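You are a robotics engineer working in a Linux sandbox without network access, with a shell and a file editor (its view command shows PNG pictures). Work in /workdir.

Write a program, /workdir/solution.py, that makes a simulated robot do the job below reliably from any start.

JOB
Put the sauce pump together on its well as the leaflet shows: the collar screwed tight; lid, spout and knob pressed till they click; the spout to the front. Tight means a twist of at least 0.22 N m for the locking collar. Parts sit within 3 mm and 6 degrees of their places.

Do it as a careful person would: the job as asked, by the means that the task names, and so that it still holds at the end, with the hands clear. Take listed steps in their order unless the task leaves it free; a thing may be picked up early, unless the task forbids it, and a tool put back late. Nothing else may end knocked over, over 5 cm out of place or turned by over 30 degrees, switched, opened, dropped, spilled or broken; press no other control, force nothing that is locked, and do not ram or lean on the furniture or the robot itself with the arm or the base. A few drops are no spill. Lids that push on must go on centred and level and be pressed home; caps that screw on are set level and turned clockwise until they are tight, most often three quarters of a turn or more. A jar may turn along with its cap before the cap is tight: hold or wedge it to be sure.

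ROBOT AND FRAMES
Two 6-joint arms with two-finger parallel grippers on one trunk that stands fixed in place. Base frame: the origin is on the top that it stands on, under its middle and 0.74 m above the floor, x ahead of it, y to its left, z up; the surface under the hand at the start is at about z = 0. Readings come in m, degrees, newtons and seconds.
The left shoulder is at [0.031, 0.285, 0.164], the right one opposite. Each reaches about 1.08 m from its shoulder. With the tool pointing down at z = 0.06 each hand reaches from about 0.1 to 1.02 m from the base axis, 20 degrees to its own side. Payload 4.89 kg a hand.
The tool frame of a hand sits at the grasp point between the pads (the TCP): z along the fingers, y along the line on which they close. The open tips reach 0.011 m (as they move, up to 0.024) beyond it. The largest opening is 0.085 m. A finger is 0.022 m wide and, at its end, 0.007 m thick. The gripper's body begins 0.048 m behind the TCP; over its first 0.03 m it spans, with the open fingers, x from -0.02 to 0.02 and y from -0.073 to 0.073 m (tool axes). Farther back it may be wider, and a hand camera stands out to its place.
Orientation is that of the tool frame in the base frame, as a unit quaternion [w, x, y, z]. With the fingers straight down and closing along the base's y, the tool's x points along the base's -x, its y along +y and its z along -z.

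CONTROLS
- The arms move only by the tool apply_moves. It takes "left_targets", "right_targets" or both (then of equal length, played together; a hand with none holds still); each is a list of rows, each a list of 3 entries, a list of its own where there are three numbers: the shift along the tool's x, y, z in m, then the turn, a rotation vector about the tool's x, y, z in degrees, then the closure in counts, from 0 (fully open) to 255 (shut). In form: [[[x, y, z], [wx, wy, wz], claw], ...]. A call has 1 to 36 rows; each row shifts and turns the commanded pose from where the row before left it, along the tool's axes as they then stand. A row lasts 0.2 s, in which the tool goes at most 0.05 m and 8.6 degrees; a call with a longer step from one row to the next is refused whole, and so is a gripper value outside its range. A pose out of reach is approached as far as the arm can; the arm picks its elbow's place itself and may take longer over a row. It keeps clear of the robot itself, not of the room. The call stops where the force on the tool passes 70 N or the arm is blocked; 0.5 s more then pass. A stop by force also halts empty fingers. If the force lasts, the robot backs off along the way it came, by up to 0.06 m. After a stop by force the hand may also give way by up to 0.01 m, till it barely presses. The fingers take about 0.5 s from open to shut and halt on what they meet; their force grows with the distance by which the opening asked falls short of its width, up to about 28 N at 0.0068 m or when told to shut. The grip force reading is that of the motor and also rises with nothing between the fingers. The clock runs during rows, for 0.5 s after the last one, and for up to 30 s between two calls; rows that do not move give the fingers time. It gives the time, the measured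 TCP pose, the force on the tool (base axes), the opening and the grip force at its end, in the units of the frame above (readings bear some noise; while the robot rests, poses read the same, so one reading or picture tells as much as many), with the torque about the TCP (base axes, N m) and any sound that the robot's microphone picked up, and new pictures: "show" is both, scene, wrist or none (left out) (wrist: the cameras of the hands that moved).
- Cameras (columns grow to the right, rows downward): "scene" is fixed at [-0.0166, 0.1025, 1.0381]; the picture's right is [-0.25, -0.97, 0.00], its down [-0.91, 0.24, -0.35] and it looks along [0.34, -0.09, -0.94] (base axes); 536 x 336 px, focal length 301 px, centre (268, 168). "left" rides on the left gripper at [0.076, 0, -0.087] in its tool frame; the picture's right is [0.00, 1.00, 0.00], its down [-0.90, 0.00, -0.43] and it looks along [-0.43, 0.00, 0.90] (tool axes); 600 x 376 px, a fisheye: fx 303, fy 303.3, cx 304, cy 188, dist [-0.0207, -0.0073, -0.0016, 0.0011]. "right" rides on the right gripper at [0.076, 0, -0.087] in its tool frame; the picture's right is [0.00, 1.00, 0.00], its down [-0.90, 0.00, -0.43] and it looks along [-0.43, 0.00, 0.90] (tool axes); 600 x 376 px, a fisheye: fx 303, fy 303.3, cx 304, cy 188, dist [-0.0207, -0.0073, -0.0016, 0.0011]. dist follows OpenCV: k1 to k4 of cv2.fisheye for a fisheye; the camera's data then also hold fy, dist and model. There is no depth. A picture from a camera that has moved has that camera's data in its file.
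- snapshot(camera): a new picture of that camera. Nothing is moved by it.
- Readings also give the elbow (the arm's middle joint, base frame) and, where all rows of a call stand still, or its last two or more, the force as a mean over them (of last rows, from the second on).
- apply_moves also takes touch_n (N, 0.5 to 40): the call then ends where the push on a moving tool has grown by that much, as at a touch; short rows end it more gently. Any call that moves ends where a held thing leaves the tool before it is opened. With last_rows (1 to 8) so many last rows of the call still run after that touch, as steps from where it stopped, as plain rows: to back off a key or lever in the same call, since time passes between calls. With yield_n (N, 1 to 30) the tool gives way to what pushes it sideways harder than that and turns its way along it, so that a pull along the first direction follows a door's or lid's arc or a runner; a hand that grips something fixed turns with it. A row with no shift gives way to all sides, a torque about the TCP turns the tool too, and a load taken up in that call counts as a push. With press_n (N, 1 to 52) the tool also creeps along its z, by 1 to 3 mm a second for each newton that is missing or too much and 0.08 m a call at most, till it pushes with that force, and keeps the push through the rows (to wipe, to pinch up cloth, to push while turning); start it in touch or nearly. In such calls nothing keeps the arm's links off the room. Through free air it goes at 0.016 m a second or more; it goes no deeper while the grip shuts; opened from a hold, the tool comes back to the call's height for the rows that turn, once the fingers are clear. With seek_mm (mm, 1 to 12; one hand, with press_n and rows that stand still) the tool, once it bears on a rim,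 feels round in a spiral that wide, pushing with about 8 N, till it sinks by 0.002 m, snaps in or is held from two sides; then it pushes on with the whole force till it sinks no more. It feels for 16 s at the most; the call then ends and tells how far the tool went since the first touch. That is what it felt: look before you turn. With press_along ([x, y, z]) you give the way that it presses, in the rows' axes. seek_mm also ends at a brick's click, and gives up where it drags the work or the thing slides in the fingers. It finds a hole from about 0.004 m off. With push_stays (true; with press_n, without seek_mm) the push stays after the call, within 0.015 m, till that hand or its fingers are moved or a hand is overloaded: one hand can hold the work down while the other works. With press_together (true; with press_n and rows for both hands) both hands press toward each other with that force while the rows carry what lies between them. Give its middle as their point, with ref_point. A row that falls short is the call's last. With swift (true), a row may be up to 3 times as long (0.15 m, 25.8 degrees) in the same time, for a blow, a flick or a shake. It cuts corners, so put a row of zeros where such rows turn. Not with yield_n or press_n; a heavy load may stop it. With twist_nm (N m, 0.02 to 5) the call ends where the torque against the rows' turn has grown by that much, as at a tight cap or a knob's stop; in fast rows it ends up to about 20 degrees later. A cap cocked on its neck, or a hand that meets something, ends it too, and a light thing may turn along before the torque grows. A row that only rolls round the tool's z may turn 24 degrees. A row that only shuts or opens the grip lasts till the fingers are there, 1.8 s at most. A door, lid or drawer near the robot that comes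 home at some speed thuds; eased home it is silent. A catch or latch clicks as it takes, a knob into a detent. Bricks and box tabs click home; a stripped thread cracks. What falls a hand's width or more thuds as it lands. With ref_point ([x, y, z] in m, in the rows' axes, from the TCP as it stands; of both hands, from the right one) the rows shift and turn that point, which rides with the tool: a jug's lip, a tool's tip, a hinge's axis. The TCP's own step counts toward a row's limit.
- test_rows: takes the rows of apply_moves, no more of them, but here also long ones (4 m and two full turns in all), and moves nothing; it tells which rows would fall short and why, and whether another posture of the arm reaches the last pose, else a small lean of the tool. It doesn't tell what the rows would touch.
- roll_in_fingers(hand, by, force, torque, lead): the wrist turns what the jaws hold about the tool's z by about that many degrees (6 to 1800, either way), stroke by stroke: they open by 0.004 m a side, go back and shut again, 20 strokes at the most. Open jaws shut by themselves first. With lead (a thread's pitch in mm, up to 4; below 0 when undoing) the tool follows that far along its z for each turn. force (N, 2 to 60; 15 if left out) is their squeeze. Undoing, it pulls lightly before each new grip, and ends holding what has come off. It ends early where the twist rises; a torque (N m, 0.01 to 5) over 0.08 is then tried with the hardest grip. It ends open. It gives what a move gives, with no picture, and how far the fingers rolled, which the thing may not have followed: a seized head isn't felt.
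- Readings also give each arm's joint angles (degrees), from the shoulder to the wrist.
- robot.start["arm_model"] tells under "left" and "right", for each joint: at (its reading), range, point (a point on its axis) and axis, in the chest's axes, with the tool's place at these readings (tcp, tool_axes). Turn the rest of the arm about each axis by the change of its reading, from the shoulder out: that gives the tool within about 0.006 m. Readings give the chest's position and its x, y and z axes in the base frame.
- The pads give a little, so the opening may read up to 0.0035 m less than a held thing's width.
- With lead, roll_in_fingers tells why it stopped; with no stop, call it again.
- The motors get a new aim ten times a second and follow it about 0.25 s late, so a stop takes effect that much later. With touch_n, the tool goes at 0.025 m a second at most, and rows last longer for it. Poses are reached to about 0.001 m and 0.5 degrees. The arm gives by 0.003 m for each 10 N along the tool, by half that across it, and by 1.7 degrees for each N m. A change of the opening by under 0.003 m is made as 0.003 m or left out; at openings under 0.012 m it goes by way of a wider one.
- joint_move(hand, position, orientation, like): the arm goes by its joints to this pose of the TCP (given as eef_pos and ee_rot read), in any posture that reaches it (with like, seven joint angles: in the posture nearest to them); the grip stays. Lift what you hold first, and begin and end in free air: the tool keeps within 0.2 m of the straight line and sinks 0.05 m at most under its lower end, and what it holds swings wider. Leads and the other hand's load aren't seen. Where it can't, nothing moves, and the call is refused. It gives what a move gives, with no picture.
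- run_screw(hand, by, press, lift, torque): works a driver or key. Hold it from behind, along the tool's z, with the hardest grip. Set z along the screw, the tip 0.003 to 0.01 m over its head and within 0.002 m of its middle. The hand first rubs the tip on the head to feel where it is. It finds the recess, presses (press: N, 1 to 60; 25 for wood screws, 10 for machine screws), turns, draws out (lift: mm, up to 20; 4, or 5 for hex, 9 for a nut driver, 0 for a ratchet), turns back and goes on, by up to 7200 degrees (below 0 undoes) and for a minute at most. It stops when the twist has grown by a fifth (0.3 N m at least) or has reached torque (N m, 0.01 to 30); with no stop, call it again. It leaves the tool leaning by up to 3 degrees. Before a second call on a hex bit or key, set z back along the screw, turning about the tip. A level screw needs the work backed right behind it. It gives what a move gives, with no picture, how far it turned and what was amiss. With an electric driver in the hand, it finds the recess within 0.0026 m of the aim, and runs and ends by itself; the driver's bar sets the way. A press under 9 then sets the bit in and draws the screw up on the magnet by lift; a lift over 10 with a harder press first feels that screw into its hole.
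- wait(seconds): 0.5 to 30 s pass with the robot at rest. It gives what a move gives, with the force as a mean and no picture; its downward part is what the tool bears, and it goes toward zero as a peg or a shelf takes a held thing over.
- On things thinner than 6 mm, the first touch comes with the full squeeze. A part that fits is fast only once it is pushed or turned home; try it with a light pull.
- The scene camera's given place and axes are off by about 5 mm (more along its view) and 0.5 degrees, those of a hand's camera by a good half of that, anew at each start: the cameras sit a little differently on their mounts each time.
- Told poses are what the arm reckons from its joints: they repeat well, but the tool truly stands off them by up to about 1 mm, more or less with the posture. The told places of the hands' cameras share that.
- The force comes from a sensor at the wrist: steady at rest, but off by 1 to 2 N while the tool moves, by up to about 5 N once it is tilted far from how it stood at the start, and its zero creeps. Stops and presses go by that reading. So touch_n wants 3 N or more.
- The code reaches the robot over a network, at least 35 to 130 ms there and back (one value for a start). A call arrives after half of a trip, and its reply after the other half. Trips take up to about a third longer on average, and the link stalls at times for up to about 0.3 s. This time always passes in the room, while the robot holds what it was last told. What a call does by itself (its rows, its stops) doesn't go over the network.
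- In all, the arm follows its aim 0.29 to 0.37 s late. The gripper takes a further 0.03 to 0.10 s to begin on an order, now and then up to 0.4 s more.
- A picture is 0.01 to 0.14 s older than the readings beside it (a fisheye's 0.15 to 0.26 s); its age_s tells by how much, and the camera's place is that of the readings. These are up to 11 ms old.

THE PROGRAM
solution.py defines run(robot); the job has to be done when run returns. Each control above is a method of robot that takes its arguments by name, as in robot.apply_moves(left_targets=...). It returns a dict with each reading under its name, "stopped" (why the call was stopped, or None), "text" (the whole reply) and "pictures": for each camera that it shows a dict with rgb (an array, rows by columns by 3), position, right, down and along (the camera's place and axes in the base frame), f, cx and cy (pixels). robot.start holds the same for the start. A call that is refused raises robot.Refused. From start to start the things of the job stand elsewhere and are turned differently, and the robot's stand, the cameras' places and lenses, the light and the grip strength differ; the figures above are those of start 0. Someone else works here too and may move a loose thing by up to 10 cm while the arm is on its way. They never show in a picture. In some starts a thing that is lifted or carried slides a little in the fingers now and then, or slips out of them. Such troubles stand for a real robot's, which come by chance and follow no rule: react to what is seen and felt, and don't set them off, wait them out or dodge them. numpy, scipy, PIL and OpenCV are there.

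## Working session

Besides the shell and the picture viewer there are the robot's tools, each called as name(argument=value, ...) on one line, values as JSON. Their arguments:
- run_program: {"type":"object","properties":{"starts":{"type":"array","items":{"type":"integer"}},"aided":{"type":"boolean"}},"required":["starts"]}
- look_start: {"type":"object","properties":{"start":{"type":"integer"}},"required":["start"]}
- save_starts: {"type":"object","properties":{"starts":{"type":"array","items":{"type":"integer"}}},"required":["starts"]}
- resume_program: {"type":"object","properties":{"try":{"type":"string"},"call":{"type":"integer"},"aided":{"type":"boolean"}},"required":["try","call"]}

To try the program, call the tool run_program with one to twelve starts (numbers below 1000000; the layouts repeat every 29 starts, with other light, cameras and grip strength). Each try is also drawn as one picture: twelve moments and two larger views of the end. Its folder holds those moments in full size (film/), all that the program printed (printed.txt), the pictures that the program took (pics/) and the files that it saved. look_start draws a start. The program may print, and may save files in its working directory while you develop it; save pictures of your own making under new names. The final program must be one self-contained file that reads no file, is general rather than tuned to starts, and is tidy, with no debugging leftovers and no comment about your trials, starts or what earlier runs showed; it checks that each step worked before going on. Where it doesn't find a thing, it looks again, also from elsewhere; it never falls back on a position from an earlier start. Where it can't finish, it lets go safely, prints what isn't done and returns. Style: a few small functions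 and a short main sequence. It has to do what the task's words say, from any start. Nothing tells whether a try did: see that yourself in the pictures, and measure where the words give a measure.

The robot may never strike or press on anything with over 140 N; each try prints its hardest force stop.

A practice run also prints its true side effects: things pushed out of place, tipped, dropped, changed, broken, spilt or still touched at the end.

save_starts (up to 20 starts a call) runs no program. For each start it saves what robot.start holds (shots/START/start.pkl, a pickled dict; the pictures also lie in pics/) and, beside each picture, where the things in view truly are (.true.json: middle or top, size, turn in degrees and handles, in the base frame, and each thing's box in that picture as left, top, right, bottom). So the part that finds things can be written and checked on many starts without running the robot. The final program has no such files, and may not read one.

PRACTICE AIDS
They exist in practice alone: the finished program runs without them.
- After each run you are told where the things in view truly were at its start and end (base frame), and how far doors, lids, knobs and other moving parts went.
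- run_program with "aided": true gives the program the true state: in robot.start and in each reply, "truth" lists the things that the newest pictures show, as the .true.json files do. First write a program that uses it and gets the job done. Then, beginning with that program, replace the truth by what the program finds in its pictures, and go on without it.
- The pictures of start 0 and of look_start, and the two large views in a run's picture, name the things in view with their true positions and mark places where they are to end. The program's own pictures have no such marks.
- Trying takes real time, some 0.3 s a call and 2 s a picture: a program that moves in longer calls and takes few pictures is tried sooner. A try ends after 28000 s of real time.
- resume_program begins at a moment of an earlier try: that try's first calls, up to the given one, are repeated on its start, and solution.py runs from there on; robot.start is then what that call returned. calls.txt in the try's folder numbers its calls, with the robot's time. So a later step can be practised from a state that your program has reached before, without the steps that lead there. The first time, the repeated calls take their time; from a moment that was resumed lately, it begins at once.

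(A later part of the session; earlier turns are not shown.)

View /workdir/tmp/a.png

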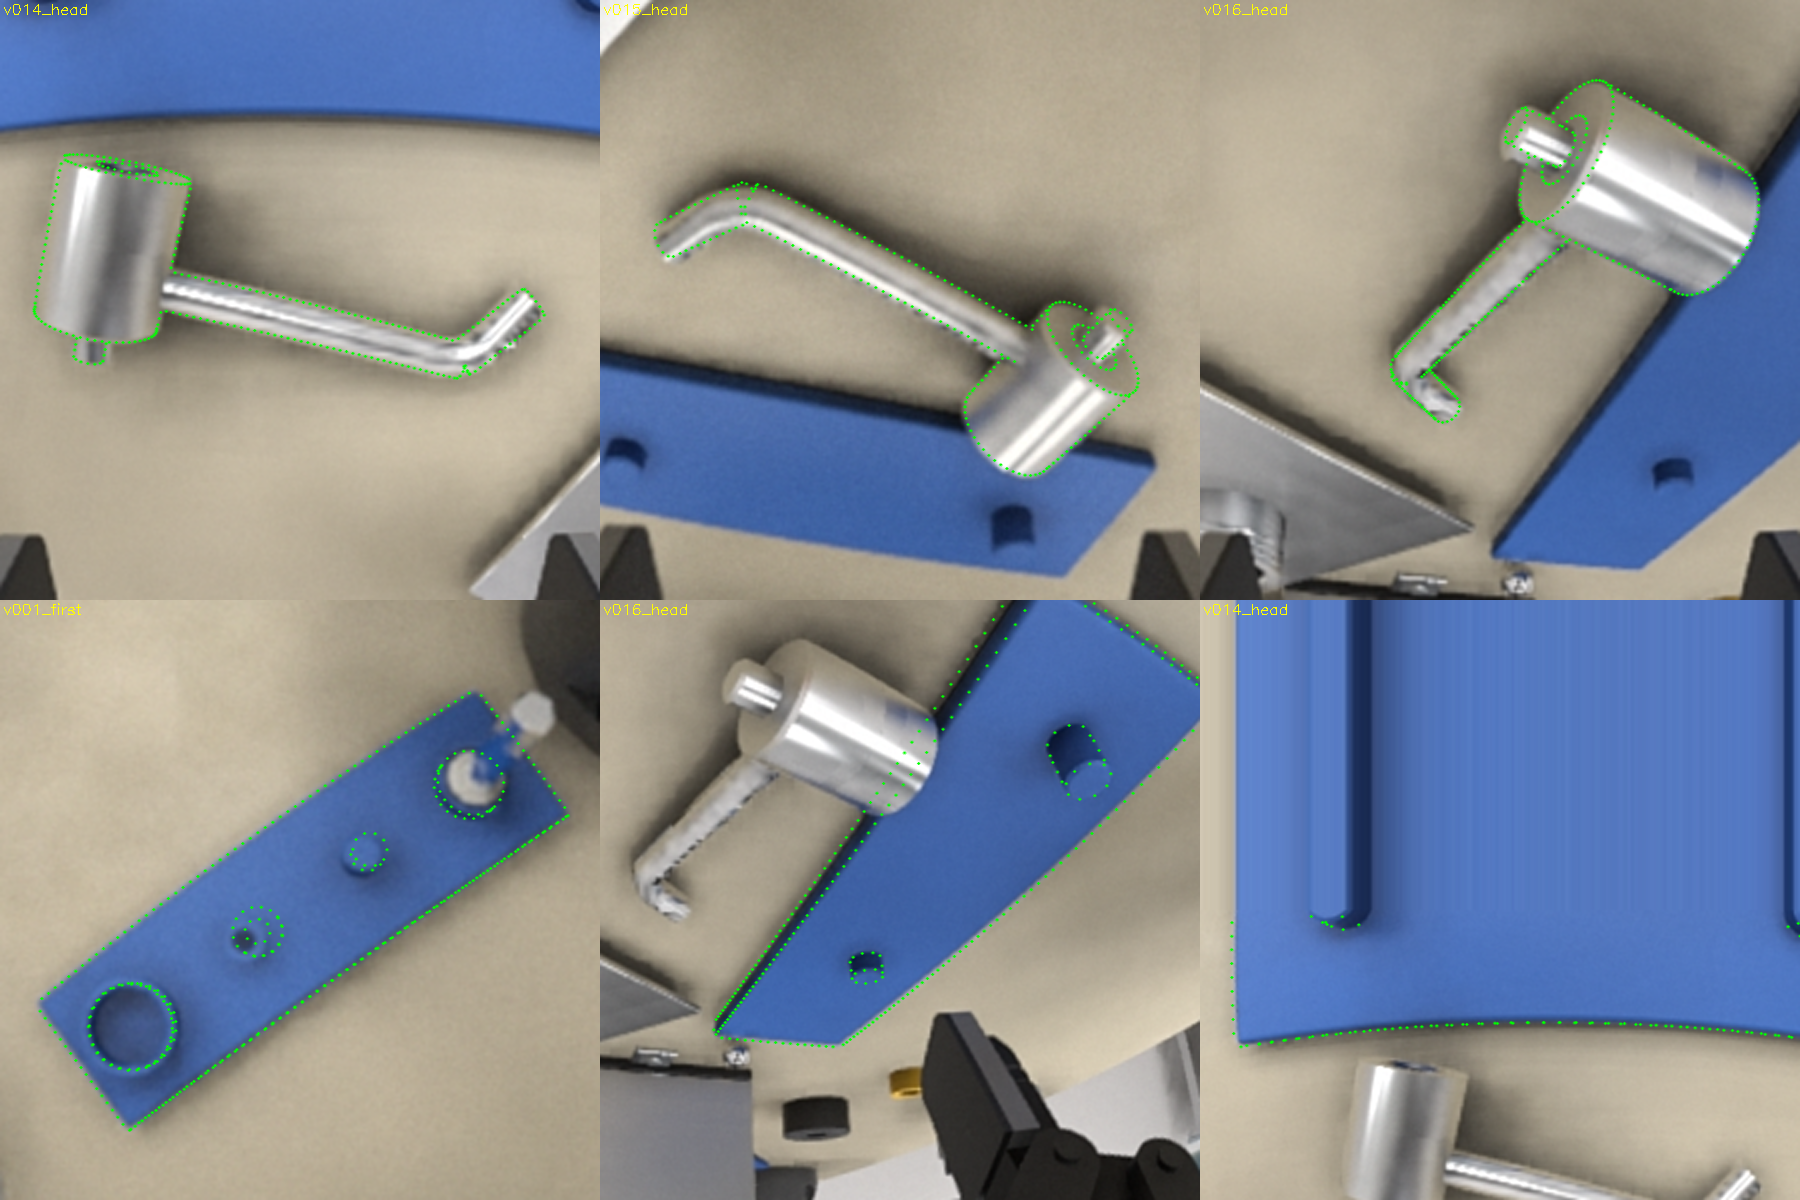

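```bash
cd /workdir && ls -la . src dev && cat src/10_math.py src/20_arm.py
```

```text
.:
total 76
drwxr-xr-x  9 agent agent  4096 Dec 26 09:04 .
drwxr-xr-x 22 root  root   4096 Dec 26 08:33 ..
drwxr-xr-x  3 agent agent  4096 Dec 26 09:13 dev
drwxr-xr-x  2 agent agent  4096 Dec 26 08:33 pics
drwxr-xr-x 11 agent agent  4096 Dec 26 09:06 runs
drwxr-xr-x 42 agent agent  4096 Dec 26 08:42 shots
-rw-r--r--  1 agent agent 35109 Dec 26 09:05 solution.py
drwxr-xr-x  2 agent agent  4096 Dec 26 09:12 src
drwxr-xr-x  3 agent agent  4096 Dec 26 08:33 start0
drwxr-xr-x  6 agent agent  4096 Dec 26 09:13 tmp

dev:
total 72
drwxr-xr-x 3 agent agent 4096 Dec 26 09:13 .
drwxr-xr-x 9 agent agent 4096 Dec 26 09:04 ..
drwxr-xr-x 2 agent agent 4096 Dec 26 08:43 __pycache__
-rw-r--r-- 1 agent agent  245 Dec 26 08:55 build.py
-rw-r--r-- 1 agent agent 1160 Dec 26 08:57 collect1.py
-rw-r--r-- 1 agent agent 1421 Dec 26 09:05 collect2.py
-rw-r--r-- 1 agent agent 1930 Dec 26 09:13 dims.py
-rw-r--r-- 1 agent agent 1813 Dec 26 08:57 fake.py
-rw-r--r-- 1 agent agent 2389 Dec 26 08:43 lib0.py
-rw-r--r-- 1 agent agent  884 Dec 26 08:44 mont.py
-rw-r--r-- 1 agent agent 1768 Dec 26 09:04 off.py
-rw-r--r-- 1 agent agent  794 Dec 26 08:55 rec.py
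-rw-r--r-- 1 agent agent 1205 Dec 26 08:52 t1.py
-rw-r--r-- 1 agent agent 1183 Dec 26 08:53 t2.py
-rw-r--r-- 1 agent agent  882 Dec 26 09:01 t3.py
-rw-r--r-- 1 agent agent  547 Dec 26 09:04 t4.py
-rw-r--r-- 1 agent agent  950 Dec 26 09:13 t5.py
-rw-r--r-- 1 agent agent 2106 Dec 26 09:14 t6.py

src:
total 48
drwxr-xr-x 2 agent agent  4096 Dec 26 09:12 .
drwxr-xr-x 9 agent agent  4096 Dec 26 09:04 ..
-rw-r--r-- 1 agent agent  1957 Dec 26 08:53 10_math.py
-rw-r--r-- 1 agent agent  5482 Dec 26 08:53 20_arm.py
-rw-r--r-- 1 agent agent  7563 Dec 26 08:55 30_rig.py
-rw-r--r-- 1 agent agent  8098 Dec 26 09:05 40_view.py
-rw-r--r-- 1 agent agent 11456 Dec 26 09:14 50_shape.py
import itertools

import cv2
import numpy as np
from scipy.spatial.transform import Rotation

X, Y, Z = np.eye(3)
SIDES = ("left", "right")


class Trouble(Exception):
    """A step did not go as planned."""


# ---------------------------------------------------------------- poses (4 x 4 matrices)

def pose(rotation=np.eye(3), position=(0, 0, 0)):
    result = np.eye(4)
    result[:3, :3], result[:3, 3] = rotation, position
    return result


def shift(x=0.0, y=0.0, z=0.0):
    return pose(position=(x, y, z))


def turn(axis, degrees):
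    return pose(Rotation.from_rotvec(np.multiply(axis, degrees), degrees=True).as_matrix())


def nudge(step):
    """The pose of a shift (m) and a rotation vector (radians)."""
    return pose(cv2.Rodrigues(np.asarray(step[3:], float))[0], step[:3])


def inverse(frame):
    return pose(frame[:3, :3].T, -frame[:3, :3].T @ frame[:3, 3])


def mapped(frame, points):
    return points @ np.swapaxes(frame[..., :3, :3], -1, -2) + frame[..., None, :3, 3]


def length(vectors):
    return np.sqrt(dot(vectors, vectors))


def dot(a, b):
    return np.einsum("...i,...i->...", a, b)


def unit(vectors):
    return vectors / np.maximum(length(vectors), 1e-12)[..., None]


def rotation_between(a, b):
    """The rotation vector (degrees, in a's axes) that turns pose a to pose b."""
    return Rotation.from_matrix(a[:3, :3].T @ b[:3, :3]).as_rotvec(degrees=True)


def tilt_of(frame):
    return np.degrees(np.arccos(np.clip(frame[2, 2], -1, 1)))


def yaw_of(frame):
    return np.degrees(np.arctan2(frame[1, 0], frame[0, 0]))


def line(a, b, step=0.04, angle=7.0):
    """Poses on the straight way from a (left out) to b."""
    offset, rotation = b[:3, 3] - a[:3, 3], rotation_between(a, b)
    count = int(max(1, np.ceil(length(offset) / step), np.ceil(length(rotation) / angle)))
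    return [shift(*offset * part) @ a @ turn(rotation, part) for part in np.arange(1, count + 1) / count]


DOWN = turn(Y, 180)


# ---------------------------------------------------------------- the arms and what they must keep clear of

MIRROR = {"right": np.ones(4), "left": np.array([1.0, -1, 1, 1])}
SHOULDER = np.array([0.06, -0.42, 0.164])
UPPER_ARM, FOREARM, WRIST_SIDE, WRIST_LINK, HAND = 0.425, 0.392, 0.134, 0.1, 0.242
JOINT_RANGE = np.array([[-165, -90, 10, -60, 14, -168], [165, 105, 160, 268, 166, 168]])
WIDEST = 0.085


def joints_for(side, tools):
    """Joint angles (degrees) for tool poses, NaN where they are out of reach. The left arm mirrors the right."""
    tools = np.asarray(tools) * np.outer(MIRROR[side], MIRROR[side])
    tool_x, tool_z = tools[..., :3, 0], tools[..., :3, 2]
    wrist = tools[..., :3, 3] - HAND * tool_z - SHOULDER
    with np.errstate(invalid="ignore", divide="ignore"):
        swing = np.arctan2(wrist[..., 1], wrist[..., 0]) - np.arcsin(WRIST_SIDE / length(wrist[..., :2]))
        ahead = np.stack([np.cos(swing), np.sin(swing), 0 * swing], -1)
        aside = np.cross(Z, ahead)
        link = unit(np.cross(tool_z, aside))
        forward, upward = dot(wrist - WRIST_LINK * link, ahead), (wrist - WRIST_LINK * link)[..., 2]
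        elbow = np.arccos((forward ** 2 + upward ** 2 - UPPER_ARM ** 2 - FOREARM ** 2) / (2 * UPPER_ARM * FOREARM))
        lift = np.arctan2(forward, upward) - np.arctan2(FOREARM * np.sin(elbow), UPPER_ARM + FOREARM * np.cos(elbow))
        pitch = lift + elbow + np.arctan2(link[..., 2], dot(link, ahead))
        roll = np.arctan2(dot(np.cross(-link, tool_x), tool_z), dot(-link, tool_x))
        angles = np.degrees(np.stack([swing, lift, elbow, pitch, np.arccos(dot(tool_z, aside)), roll], -1))
        within = ((angles >= JOINT_RANGE[0]) & (angles <= JOINT_RANGE[1])).all(-1, keepdims=True)
    return np.where(within, angles, np.nan)


def posture(side, joints):
    """Tool poses and the centres of the spheres that wrap the arm's links, for rows of joint angles."""
    swing, lift, elbow, pitch, bend, roll = np.radians(np.atleast_2d(joints)).T[..., None]
    ahead = np.cos(swing) * X + np.sin(swing) * Y
    aside = np.cross(Z, ahead)
    upper, fore, link = (np.sin(a) * ahead + np.cos(a) * Z for a in (lift, lift + elbow, lift + elbow - pitch + np.pi / 2))
    tool_z = np.cos(bend) * aside + np.sin(bend) * np.cross(aside, link)
    tool_x = -np.cos(roll) * link - np.sin(roll) * np.cross(tool_z, link)
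    base = SHOULDER + 0 * ahead
    knee = base + UPPER_ARM * upper
    first = knee + FOREARM * fore
    second = first + WRIST_SIDE * aside
    third = second + WRIST_LINK * link
    ends = [(base - 0.12 * Z, base + 0.02 * Z), (base, base + 0.16 * aside), (base + 0.138 * aside, knee + 0.138 * aside),
            (knee + 0.16 * aside, knee), (knee, first), (first - 0.015 * aside, second),
            (second - 0.02 * link, third), (third - 0.02 * tool_z, third + 0.11 * tool_z)]
    centres = np.concatenate([np.linspace(a, b, count, axis=1) for (a, b), count in zip(ends, LINK_SPHERES)], 1)
    tools = np.tile(np.eye(4), (len(base), 1, 1))
    tools[:, :3] = np.stack([tool_x, np.cross(tool_z, tool_x), tool_z, third + HAND * tool_z], -1)
    return tools * np.outer(MIRROR[side], MIRROR[side]), centres * MIRROR[side][:3]


LINK_SPHERES = (4, 6, 11, 5, 10, 5, 4, 5)
LINK_RADII = np.repeat((0.072, 0.066, 0.06, 0.07, 0.052, 0.048, 0.048, 0.046), LINK_SPHERES)
INNER_SPHERES, OUTER_SPHERES = sum(LINK_SPHERES[:3]), sum(LINK_SPHERES[:6])


def tip_reach(opening):
    """How far the finger tips stand out beyond the TCP."""
    return np.sqrt(0.0575 ** 2 - (opening / 2 - 0.0057) ** 2) - 0.033


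def hand_spheres(opening):
    """Spheres (x, y, z, radius in the tool frame) that wrap fingers, gripper and camera."""
    half, tip = opening / 2, tip_reach(opening)
    finger = [(x, half + 0.004, tip - back, 0.004) for x in (-0.008, 0, 0.008) for back in (0.003, 0.011, 0.021, 0.031)]
    finger += [(x, half + out, tip - back, 0.01) for x in (-0.009, 0.009) for out, back in ((0.01, 0.042), (0.023, 0.052))]
    finger += [(0, half / 2 + 0.04, -0.062, 0.013), (0, 0.056, -0.082, 0.014), (0, 0.03, -0.075, 0.023)]
    body = [(0, 0, -0.1, 0.04), (0.086, 0, -0.104, 0.03), (0.058, 0, -0.125, 0.022)]
    return np.vstack([finger, np.multiply(finger, (1, -1, 1, 1)), body])


def block(frame, half_x, half_y, half_z, corner=0.0):
    """An obstacle: a box round the frame's origin, its upright edges rounded by corner."""
    return inverse(frame), np.array([half_x - corner, half_y - corner]), half_z, corner


def distance_to(obstacle, points):
    to_local, half, half_z, corner = obstacle
    local = np.abs(points @ to_local[:3, :3].T + to_local[:3, 3])
    flat = local[..., :2] - half
    both = np.stack([length(np.maximum(flat, 0)) + np.minimum(flat.max(-1), 0) - corner, local[..., 2] - half_z], -1)
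    return length(np.maximum(both, 0)) + np.minimum(both.max(-1), 0)


def gap_between(centres, radii, other_centres, other_radii):
    square = dot(centres, centres)[..., None] + dot(other_centres, other_centres)[..., None, :]
    square = square - 2 * centres @ np.swapaxes(other_centres, -1, -2)
    return (np.sqrt(np.maximum(square, 0)) - radii[:, None] - other_radii).min((-1, -2))


MAST = [block(shift(z=0.05), 0.055, 0.055, 0.06, 0.055), block(shift(-0.035, 0, 0.12), 0.1, 0.028, 0.025),
        block(shift(-0.078, 0, 0.46) @ turn(Y, -13), 0.035, 0.035, 0.37, 0.035), block(shift(-0.12, 0, 0.89), 0.09, 0.1, 0.1)]
WALLS = [block(shift(x=1.22), 0.5, 2, 2), block(shift(y=1.4), 2, 0.5, 2)]
```

```bash
cd /workdir && cat src/30_rig.py src/40_view.py
```

```text
class Arm:
    """One arm: its readings, what it holds, and moves that keep clear of the room and of the other arm."""

    def __init__(self, robot, side, reading, obstacles):
        self.robot, self.side, self.reading, self.obstacles = robot, side, reading, obstacles
        self.other = None
        self.claw = 0
        self.load = np.empty((0, 4))
        self.mount = np.eye(4)

    def read(self, name):
        return np.array(self.reading[f"{self.side}_{name}"], float)

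    @property
    def tool(self):
        return pose(Rotation.from_quat(np.roll(self.read("ee_rot"), -1)).as_matrix(), self.read("eef_pos"))

    @property
    def joints(self):
        return np.delete(self.read("joint angles"), 2)

    @property
    def opening(self):
        return float(np.clip(self.read("opening"), 0, WIDEST))

    def spheres(self, joints, hand=None):
        """Centres and radii of all spheres of the arm; hand replaces those of the gripper and its load."""
        if hand is None:
            hand = np.vstack([hand_spheres(self.opening), self.load])
        tools, links = posture(self.side, joints)
        return np.concatenate([links, mapped(tools, hand[:, :3])], 1), np.r_[LINK_RADII, hand[:, 3]]

    def clearance(self, joints, hand=None, ignore=()):
        """For each row of joint angles, the least gap to the room and the arm itself; -1 if out of reach."""
        joints = np.atleast_2d(joints)
        gaps, valid = np.full(len(joints), -1.0), ~np.isnan(joints[:, 0])
        centres, radii = self.spheres(joints[valid], hand)
        least = gap_between(centres[:, OUTER_SPHERES:], radii[OUTER_SPHERES:],
                            centres[:, :INNER_SPHERES], radii[:INNER_SPHERES])
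        least = np.minimum(least, gap_between(centres[:, len(LINK_RADII):], radii[len(LINK_RADII):],
                                              centres[:, INNER_SPHERES:OUTER_SPHERES - 5], radii[INNER_SPHERES:OUTER_SPHERES - 5]))
        centres, radii = centres[:, LINK_SPHERES[0]:], radii[LINK_SPHERES[0]:]
        if "table" not in ignore:
            least = np.minimum(least, (centres[..., 2] - radii).min(-1))
        other_base = block(shift(*SHOULDER * MIRROR[self.other.side][:3] - 0.04 * Z), 0.08, 0.08, 0.13, 0.08)
        known = [part for name, parts in self.obstacles.items() if name not in ignore for part in parts]
        for obstacle in MAST + WALLS + [other_base] + known:
            least = np.minimum(least, (distance_to(obstacle, centres) - radii).min(-1))
        gaps[valid] = least
        return gaps

    def gap_to_other(self, joints, other_joints):
        return gap_between(*self.spheres(joints), *self.other.spheres(other_joints)) - 0.012

    def route(self, start, goal, other_joints, tries=40):
        """Joint angles along a free way from start to goal, or None. Without other_joints that arm is left out."""
        def gaps(path):
            room = self.clearance(path)
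            return room if other_joints is None else np.minimum(room, self.gap_to_other(path, other_joints))

        def raised(joints, height):
            tool = posture(self.side, joints)[0][0]
            return joints_for(self.side, shift(z=max(height - tool[2, 3], 0.03)) @ tool)

        def detours():
            yield []
            for height in (0.18, 0.26, 0.34, 0.44):
                yield from ([raised(start, height)], [raised(goal, height)], [raised(start, height), raised(goal, height)])
            rng = np.random.default_rng(0)
            for _ in range(tries):
                middle = (start + goal) / 2 + rng.normal(size=6) * (30, 20, 25, 20, 10, 40)
                middle = np.clip(middle, *JOINT_RANGE)
                yield from ([middle], [raised(start, 0.3), middle, raised(goal, 0.3)])

        at_start, at_goal = gaps(np.array([start, goal]))
        for vias in detours():
            corners = [start, *vias, goal]
            if np.isnan(corners).any():
                continue
            path = np.vstack([np.linspace(a, b, 2 + int(np.abs((b - a) / (1.5, 1.5, 2, 3, 3, 6)).max()))
                              for a, b in zip(corners, corners[1:])])
            tips = posture(self.side, path)[0][:, :3, 3]
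            needed = np.minimum(at_start - 0.002 + 0.1 * length(tips - tips[0]), at_goal - 0.002 + 0.1 * length(tips - tips[-1]))
            if (gaps(path) >= np.minimum(needed, 0.006)).all():
                return path
        return None

    def call(self, control, **arguments):
        reply = getattr(self.robot, control)(**arguments)
        self.reading.update(reply)
        return reply

    def rows(self, rows, **options):
        return self.call("apply_moves", **{f"{self.side}_targets": rows}, **options)

    def still(self, count):
        return [[[0, 0, 0], [0, 0, 0], self.claw]] * count

    def follow(self, poses, rest=0, **options):
        """Move through the poses; returns the reply of the last call."""
        poses = [self.tool] + list(poses)
        rows = [[(inverse(a) @ b)[:3, 3].tolist(), rotation_between(a, b).tolist(), self.claw] for a, b in zip(poses, poses[1:])]
        rows += self.still(rest)
        for first in range(0, len(rows), 36):
            reply = self.rows(rows[first:first + 36], **options)
            if reply["stopped"]:
                break
        return reply

    def run_path(self, path, goal=None):
        tools = list(posture(self.side, path)[0])
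        poses = [self.tool]
        for tool, after in zip(tools[1:-1], tools[2:]):
            if len(line(poses[-1], after)) > 1:
                poses += line(poses[-1], tool)
        poses += line(poses[-1], tools[-1] if goal is None else goal)
        reply = self.follow(poses[1:], rest=2)
        if reply["stopped"] or length(self.tool[:3, 3] - poses[-1][:3, 3]) > 0.01:
            raise Trouble(f"the {self.side} arm did not get through: {reply['stopped']}")

    def way_to(self, goal, then=()):
        """The paths of the other arm (None if it may stay) and of this one to goal, with room for the poses in then."""
        wanted = joints_for(self.side, [goal, *then])
        if np.isnan(wanted).any():
            return None
        parks = sorted(PARKS, key=lambda park: np.abs((park - self.other.joints) * (3, 1, 1, 0, 0, 0)).sum())
        attempts = 0
        for park in [None] + parks:
            there = self.other.joints if park is None else np.r_[park[:5], self.other.joints[5]]
            if self.gap_to_other(wanted, there).min() < 0.008:
                continue
            if park is not None and min(self.other.clearance(there), self.gap_to_other(self.joints, there)) < 0.008:
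                continue
            aside = None if park is None else self.other.route(self.other.joints, there, self.joints, tries=10)
            path = self.route(self.joints, wanted[0], there, tries=10 + 10 * attempts) if park is None or aside is not None else None
            if path is not None:
                return aside, path
            attempts += 1
            if attempts > 6:
                break
        return None

    def travel(self, goal, then=()):
        """Go to goal, the other arm making room first if need be. False if there is no free way."""
        way = self.way_to(goal, then)
        if way is None:
            return False
        if way[0] is not None:
            self.other.run_path(way[0])
        self.run_path(way[1], goal)
        return True


PARKS = [np.array([swing, lift, elbow, lift + elbow, 90, 0]) for swing in range(-90, 61, 15)
         for lift, elbow in ((-15, 100), (-25, 70), (-45, 115), (15, 65))]


# ---------------------------------------------------------------- pictures

class View:
    """A picture of a hand camera: its slopes, what colour each pixel has, and where the robot does not block it."""

    def __init__(self, arm, picture):
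        self.arm, self.picture = arm, picture
        axes = Rotation.from_matrix(np.column_stack([picture[name] for name in ("right", "down", "along")]))
        self.told = pose(axes.as_matrix(), picture["position"])
        self.rays = lens_rays(picture)
        self.free = self.unblocked().astype(np.float32)
        logs = np.log(cv2.GaussianBlur(picture["rgb"].astype(np.float32), (0, 0), 0.6) + 12)
        light, warm, cool = logs.mean(-1), logs[..., 0] - logs[..., 1], logs[..., 2] - logs[..., :2].mean(-1)
        table = (self.free > 0) & (light > 4) & (cool > -0.45) & (np.abs(warm - 0.06) < 0.15)
        table &= np.abs(cool - np.percentile(cool[table], 8) - 0.02) < 0.04
        light, warm, cool = (part - np.median(part[table]) for part in (light, warm, cool))
        self.light, self.warm, self.cool = light, warm, cool
        blend = np.dstack([np.exp(0.6 * light), np.clip(warm, -0.5, 0.5), 1.5 * np.clip(cool, -0.4, 0.5)]).astype(np.float32)
        self.slopes = [cv2.Scharr(blend, -1, *order, scale=1 / 32) for order in ((1, 0), (0, 1))]

    def unblocked(self):
        """Which pixels show neither the arms nor the mast nor the black corners of the picture."""
        rays = self.rays[::2, ::2].reshape(-1, 3)
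        arm, fingers = self.arm, hand_spheres(self.arm.opening)[:-3]
        own, others = posture(arm.side, arm.joints)[1][0, :OUTER_SPHERES], arm.other.spheres(arm.other.joints)
        mast = np.vstack([np.linspace((0, 0, 0.02), (-0.156, 0, 0.8), 25), np.linspace((-0.11, 0, 0.12), (0.04, 0, 0.12), 6)])
        centres = np.vstack([mapped(inverse(self.camera), np.vstack([own, others[0][0], mast])),
                             mapped(inverse(CAMERA @ arm.mount), fingers[:, :3])])
        radii = np.r_[LINK_RADII[:OUTER_SPHERES], others[1], 0.055, 0.05, [0.035] * 29, fingers[:, 3] + 0.003]
        blocked = shaded(np.zeros(3), 2 * rays, centres, radii) | (rays[:, 2] < 0.5)
        size = self.rays.shape[1::-1]
        free = cv2.resize((~blocked).reshape(size[1] // 2, -1).astype(np.uint8), size)
        return cv2.erode(free, np.ones((5, 5)), borderValue=0, borderType=cv2.BORDER_CONSTANT)

    @property
    def camera(self):
        return self.told @ self.arm.mount

    def project(self, points):
        return pixels(self.picture, mapped(inverse(self.camera), points))


def pixels(lens, local):
    """Where points, given in the camera's frame, lie in the fisheye picture."""
    radius = np.maximum(length(local[..., :2]), 1e-9)
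    angle = np.arctan2(radius, local[..., 2])
    bent = angle * np.polyval([*lens["dist"][::-1], 1], np.minimum(angle, 1.5) ** 2)
    return local[..., :2] * (bent / radius)[..., None] * (lens["f"], lens["fy"]) + (lens["cx"], lens["cy"])


def lens_rays(lens):
    """The unit ray of each pixel in the camera's frame."""
    rows, columns = np.indices(lens["rgb"].shape[:2])
    flat = np.dstack([(columns - lens["cx"]) / lens["f"], (rows - lens["cy"]) / lens["fy"]])
    angles = np.linspace(0, 1.5, 500)
    angle = np.interp(length(flat), angles * np.polyval([*lens["dist"][::-1], 1], angles ** 2), angles)
    return np.dstack([unit(flat) * np.sin(angle)[..., None], np.cos(angle)]).astype(np.float32)


CAMERA = shift(0.076, 0, -0.087) @ turn(Y, -25.5) @ turn(Z, 90)


def shaded(eye, points, centres, radii):
    """Which points the spheres hide from the eye."""
    rays, centres = points - eye, centres - eye
    reach = length(rays)[:, None]
    along = (rays / reach) @ centres.T
    return ((dot(centres, centres) - along ** 2 < radii ** 2) & (along > 0.03) & (along < reach)).any(-1)


def sight(arm, joints, points):
    """How well (0 to 1) the arm's camera would see each of the points from these joint angles."""
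    camera = posture(arm.side, joints)[0][0] @ CAMERA
    local = mapped(inverse(camera), points)
    across, down = (pixels(arm.robot.start["pictures"][arm.side], local) - (304, 0)).T
    good = (np.abs(across) < 255) & (down > 15) & (down < np.where(np.abs(across) < 65, 320, 220))
    good &= camera[2, 3] - points[:, 2] > 0.55 * length(local)
    centres = np.vstack([posture(arm.side, joints)[1][0, :OUTER_SPHERES], arm.other.spheres(arm.other.joints)[0][0]])
    radii = np.r_[LINK_RADII[:OUTER_SPHERES], arm.other.spheres(arm.other.joints)[1]]
    good[good] = ~shaded(camera[:3, 3], points[good], centres, radii + 0.01)
    rays = points[good, None] + unit(camera[:3, 3] - points[good])[:, None] * np.arange(0.02, 0.25, 0.02)[:, None]
    good[good] = np.min([distance_to(part, rays).min(-1) for part in MAST[:3] + arm.obstacles.get("well", [])], 0) > 0.008
    return good * np.clip((0.75 - length(local)) / 0.3, 0, 1)


def lookouts(arm, swing=None, count=500):
    """Joint angles of free, high poses from which the camera looks down on the table."""
    rng = np.random.default_rng()
    tools = [shift(*rng.uniform((0.08, -0.7, 0.22), (0.6, 0.7, 0.38))) @ turn(Z, rng.uniform(-180, 180)) @ DOWN
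             @ turn(Y, rng.uniform(-10, 20)) for _ in range(count if swing is None else 10 * count)]
    joints = joints_for(arm.side, tools)
    if swing is not None:
        joints = joints[np.abs(joints[:, 0] - swing) < 8]
        joints[:, 0] = swing
    joints = joints[arm.clearance(joints) > 0.012]
    return joints[arm.gap_to_other(joints, arm.other.joints) > 0.01]


def look_where_needed(arms, cells, need, keep_swing=False):
    """Take the picture that shows most of the cells in need of one, and lower their need."""
    options = []
    for arm in arms:
        for joints in lookouts(arm, arm.joints[0] if keep_swing else None):
            seen = sight(arm, joints, cells)
            effort = np.abs((joints - arm.joints) / (600, 900, 900, 900, 900, 1500)).sum()
            options.append((seen @ need * (1 - effort), arm, joints, seen))
    for _, arm, joints, seen in sorted(options, key=lambda option: -option[0])[:20]:
        path = arm.route(arm.joints, joints, arm.other.joints, tries=0 if keep_swing else 10)
        if path is not None and not (keep_swing and np.ptp(path[:, 0]) > 2):
            arm.run_path(path)
            need *= 1 - 0.65 * seen
            return take_view(arm)
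    raise Trouble("no free place to look from")


def look_at(arms, point, distance, slant=25, earlier=(), apart=75):
    """Take a picture of a point from nearby, from another side than the earlier views. None if there is no way to."""
    bearings = np.arange(0, 360, 15)
    taken = [unit(view.camera[:2, 3] - point[:2]) for view in earlier]
    options = []
    for arm, farther, steeper in itertools.product(arms, (0, 0.04, 0.09, 0.16), (0, 12, -12)):
        tools = [shift(*point) @ turn(Z, bearing + 180) @ DOWN @ turn(Y, steeper - slant) @ shift(z=-distance - farther)
                 @ turn(Y, 16) @ shift(*-CAMERA[:3, 3]) for bearing in bearings]
        joints = joints_for(arm.side, tools)
        for tool, there, bearing, room in zip(tools, joints, bearings, arm.clearance(joints)):
            if room > 0.008:
                sameness = max([np.degrees(np.arcsin(way @ turn(Z, bearing)[:2, 0] * 0.999)) - 90 + apart for way in taken] + [0])
                effort = np.abs((there - arm.joints) / (100, 150, 150, 300, 300, 300)).sum()
                options.append((effort + 25 * farther + abs(steeper) / 15 + sameness / 20, arm, tool, there))
    around = point + 0.015 * np.array([X, Y, -X, -Y])
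    attempts = 0
    for _, arm, tool, joints in sorted(options, key=lambda option: option[0]):
        if attempts < 12 and sight(arm, joints, around).min() > 0:
            attempts += 1
            if arm.travel(tool):
                return take_view(arm)
    return None


def take_view(arm):
    return View(arm, arm.call("snapshot", camera=arm.side)["pictures"][arm.side])


TABLE_CELLS = np.array([(x, y, 0.01) for x in np.arange(0, 0.53, 0.04) for y in np.arange(-0.72, 0.73, 0.04)])
```

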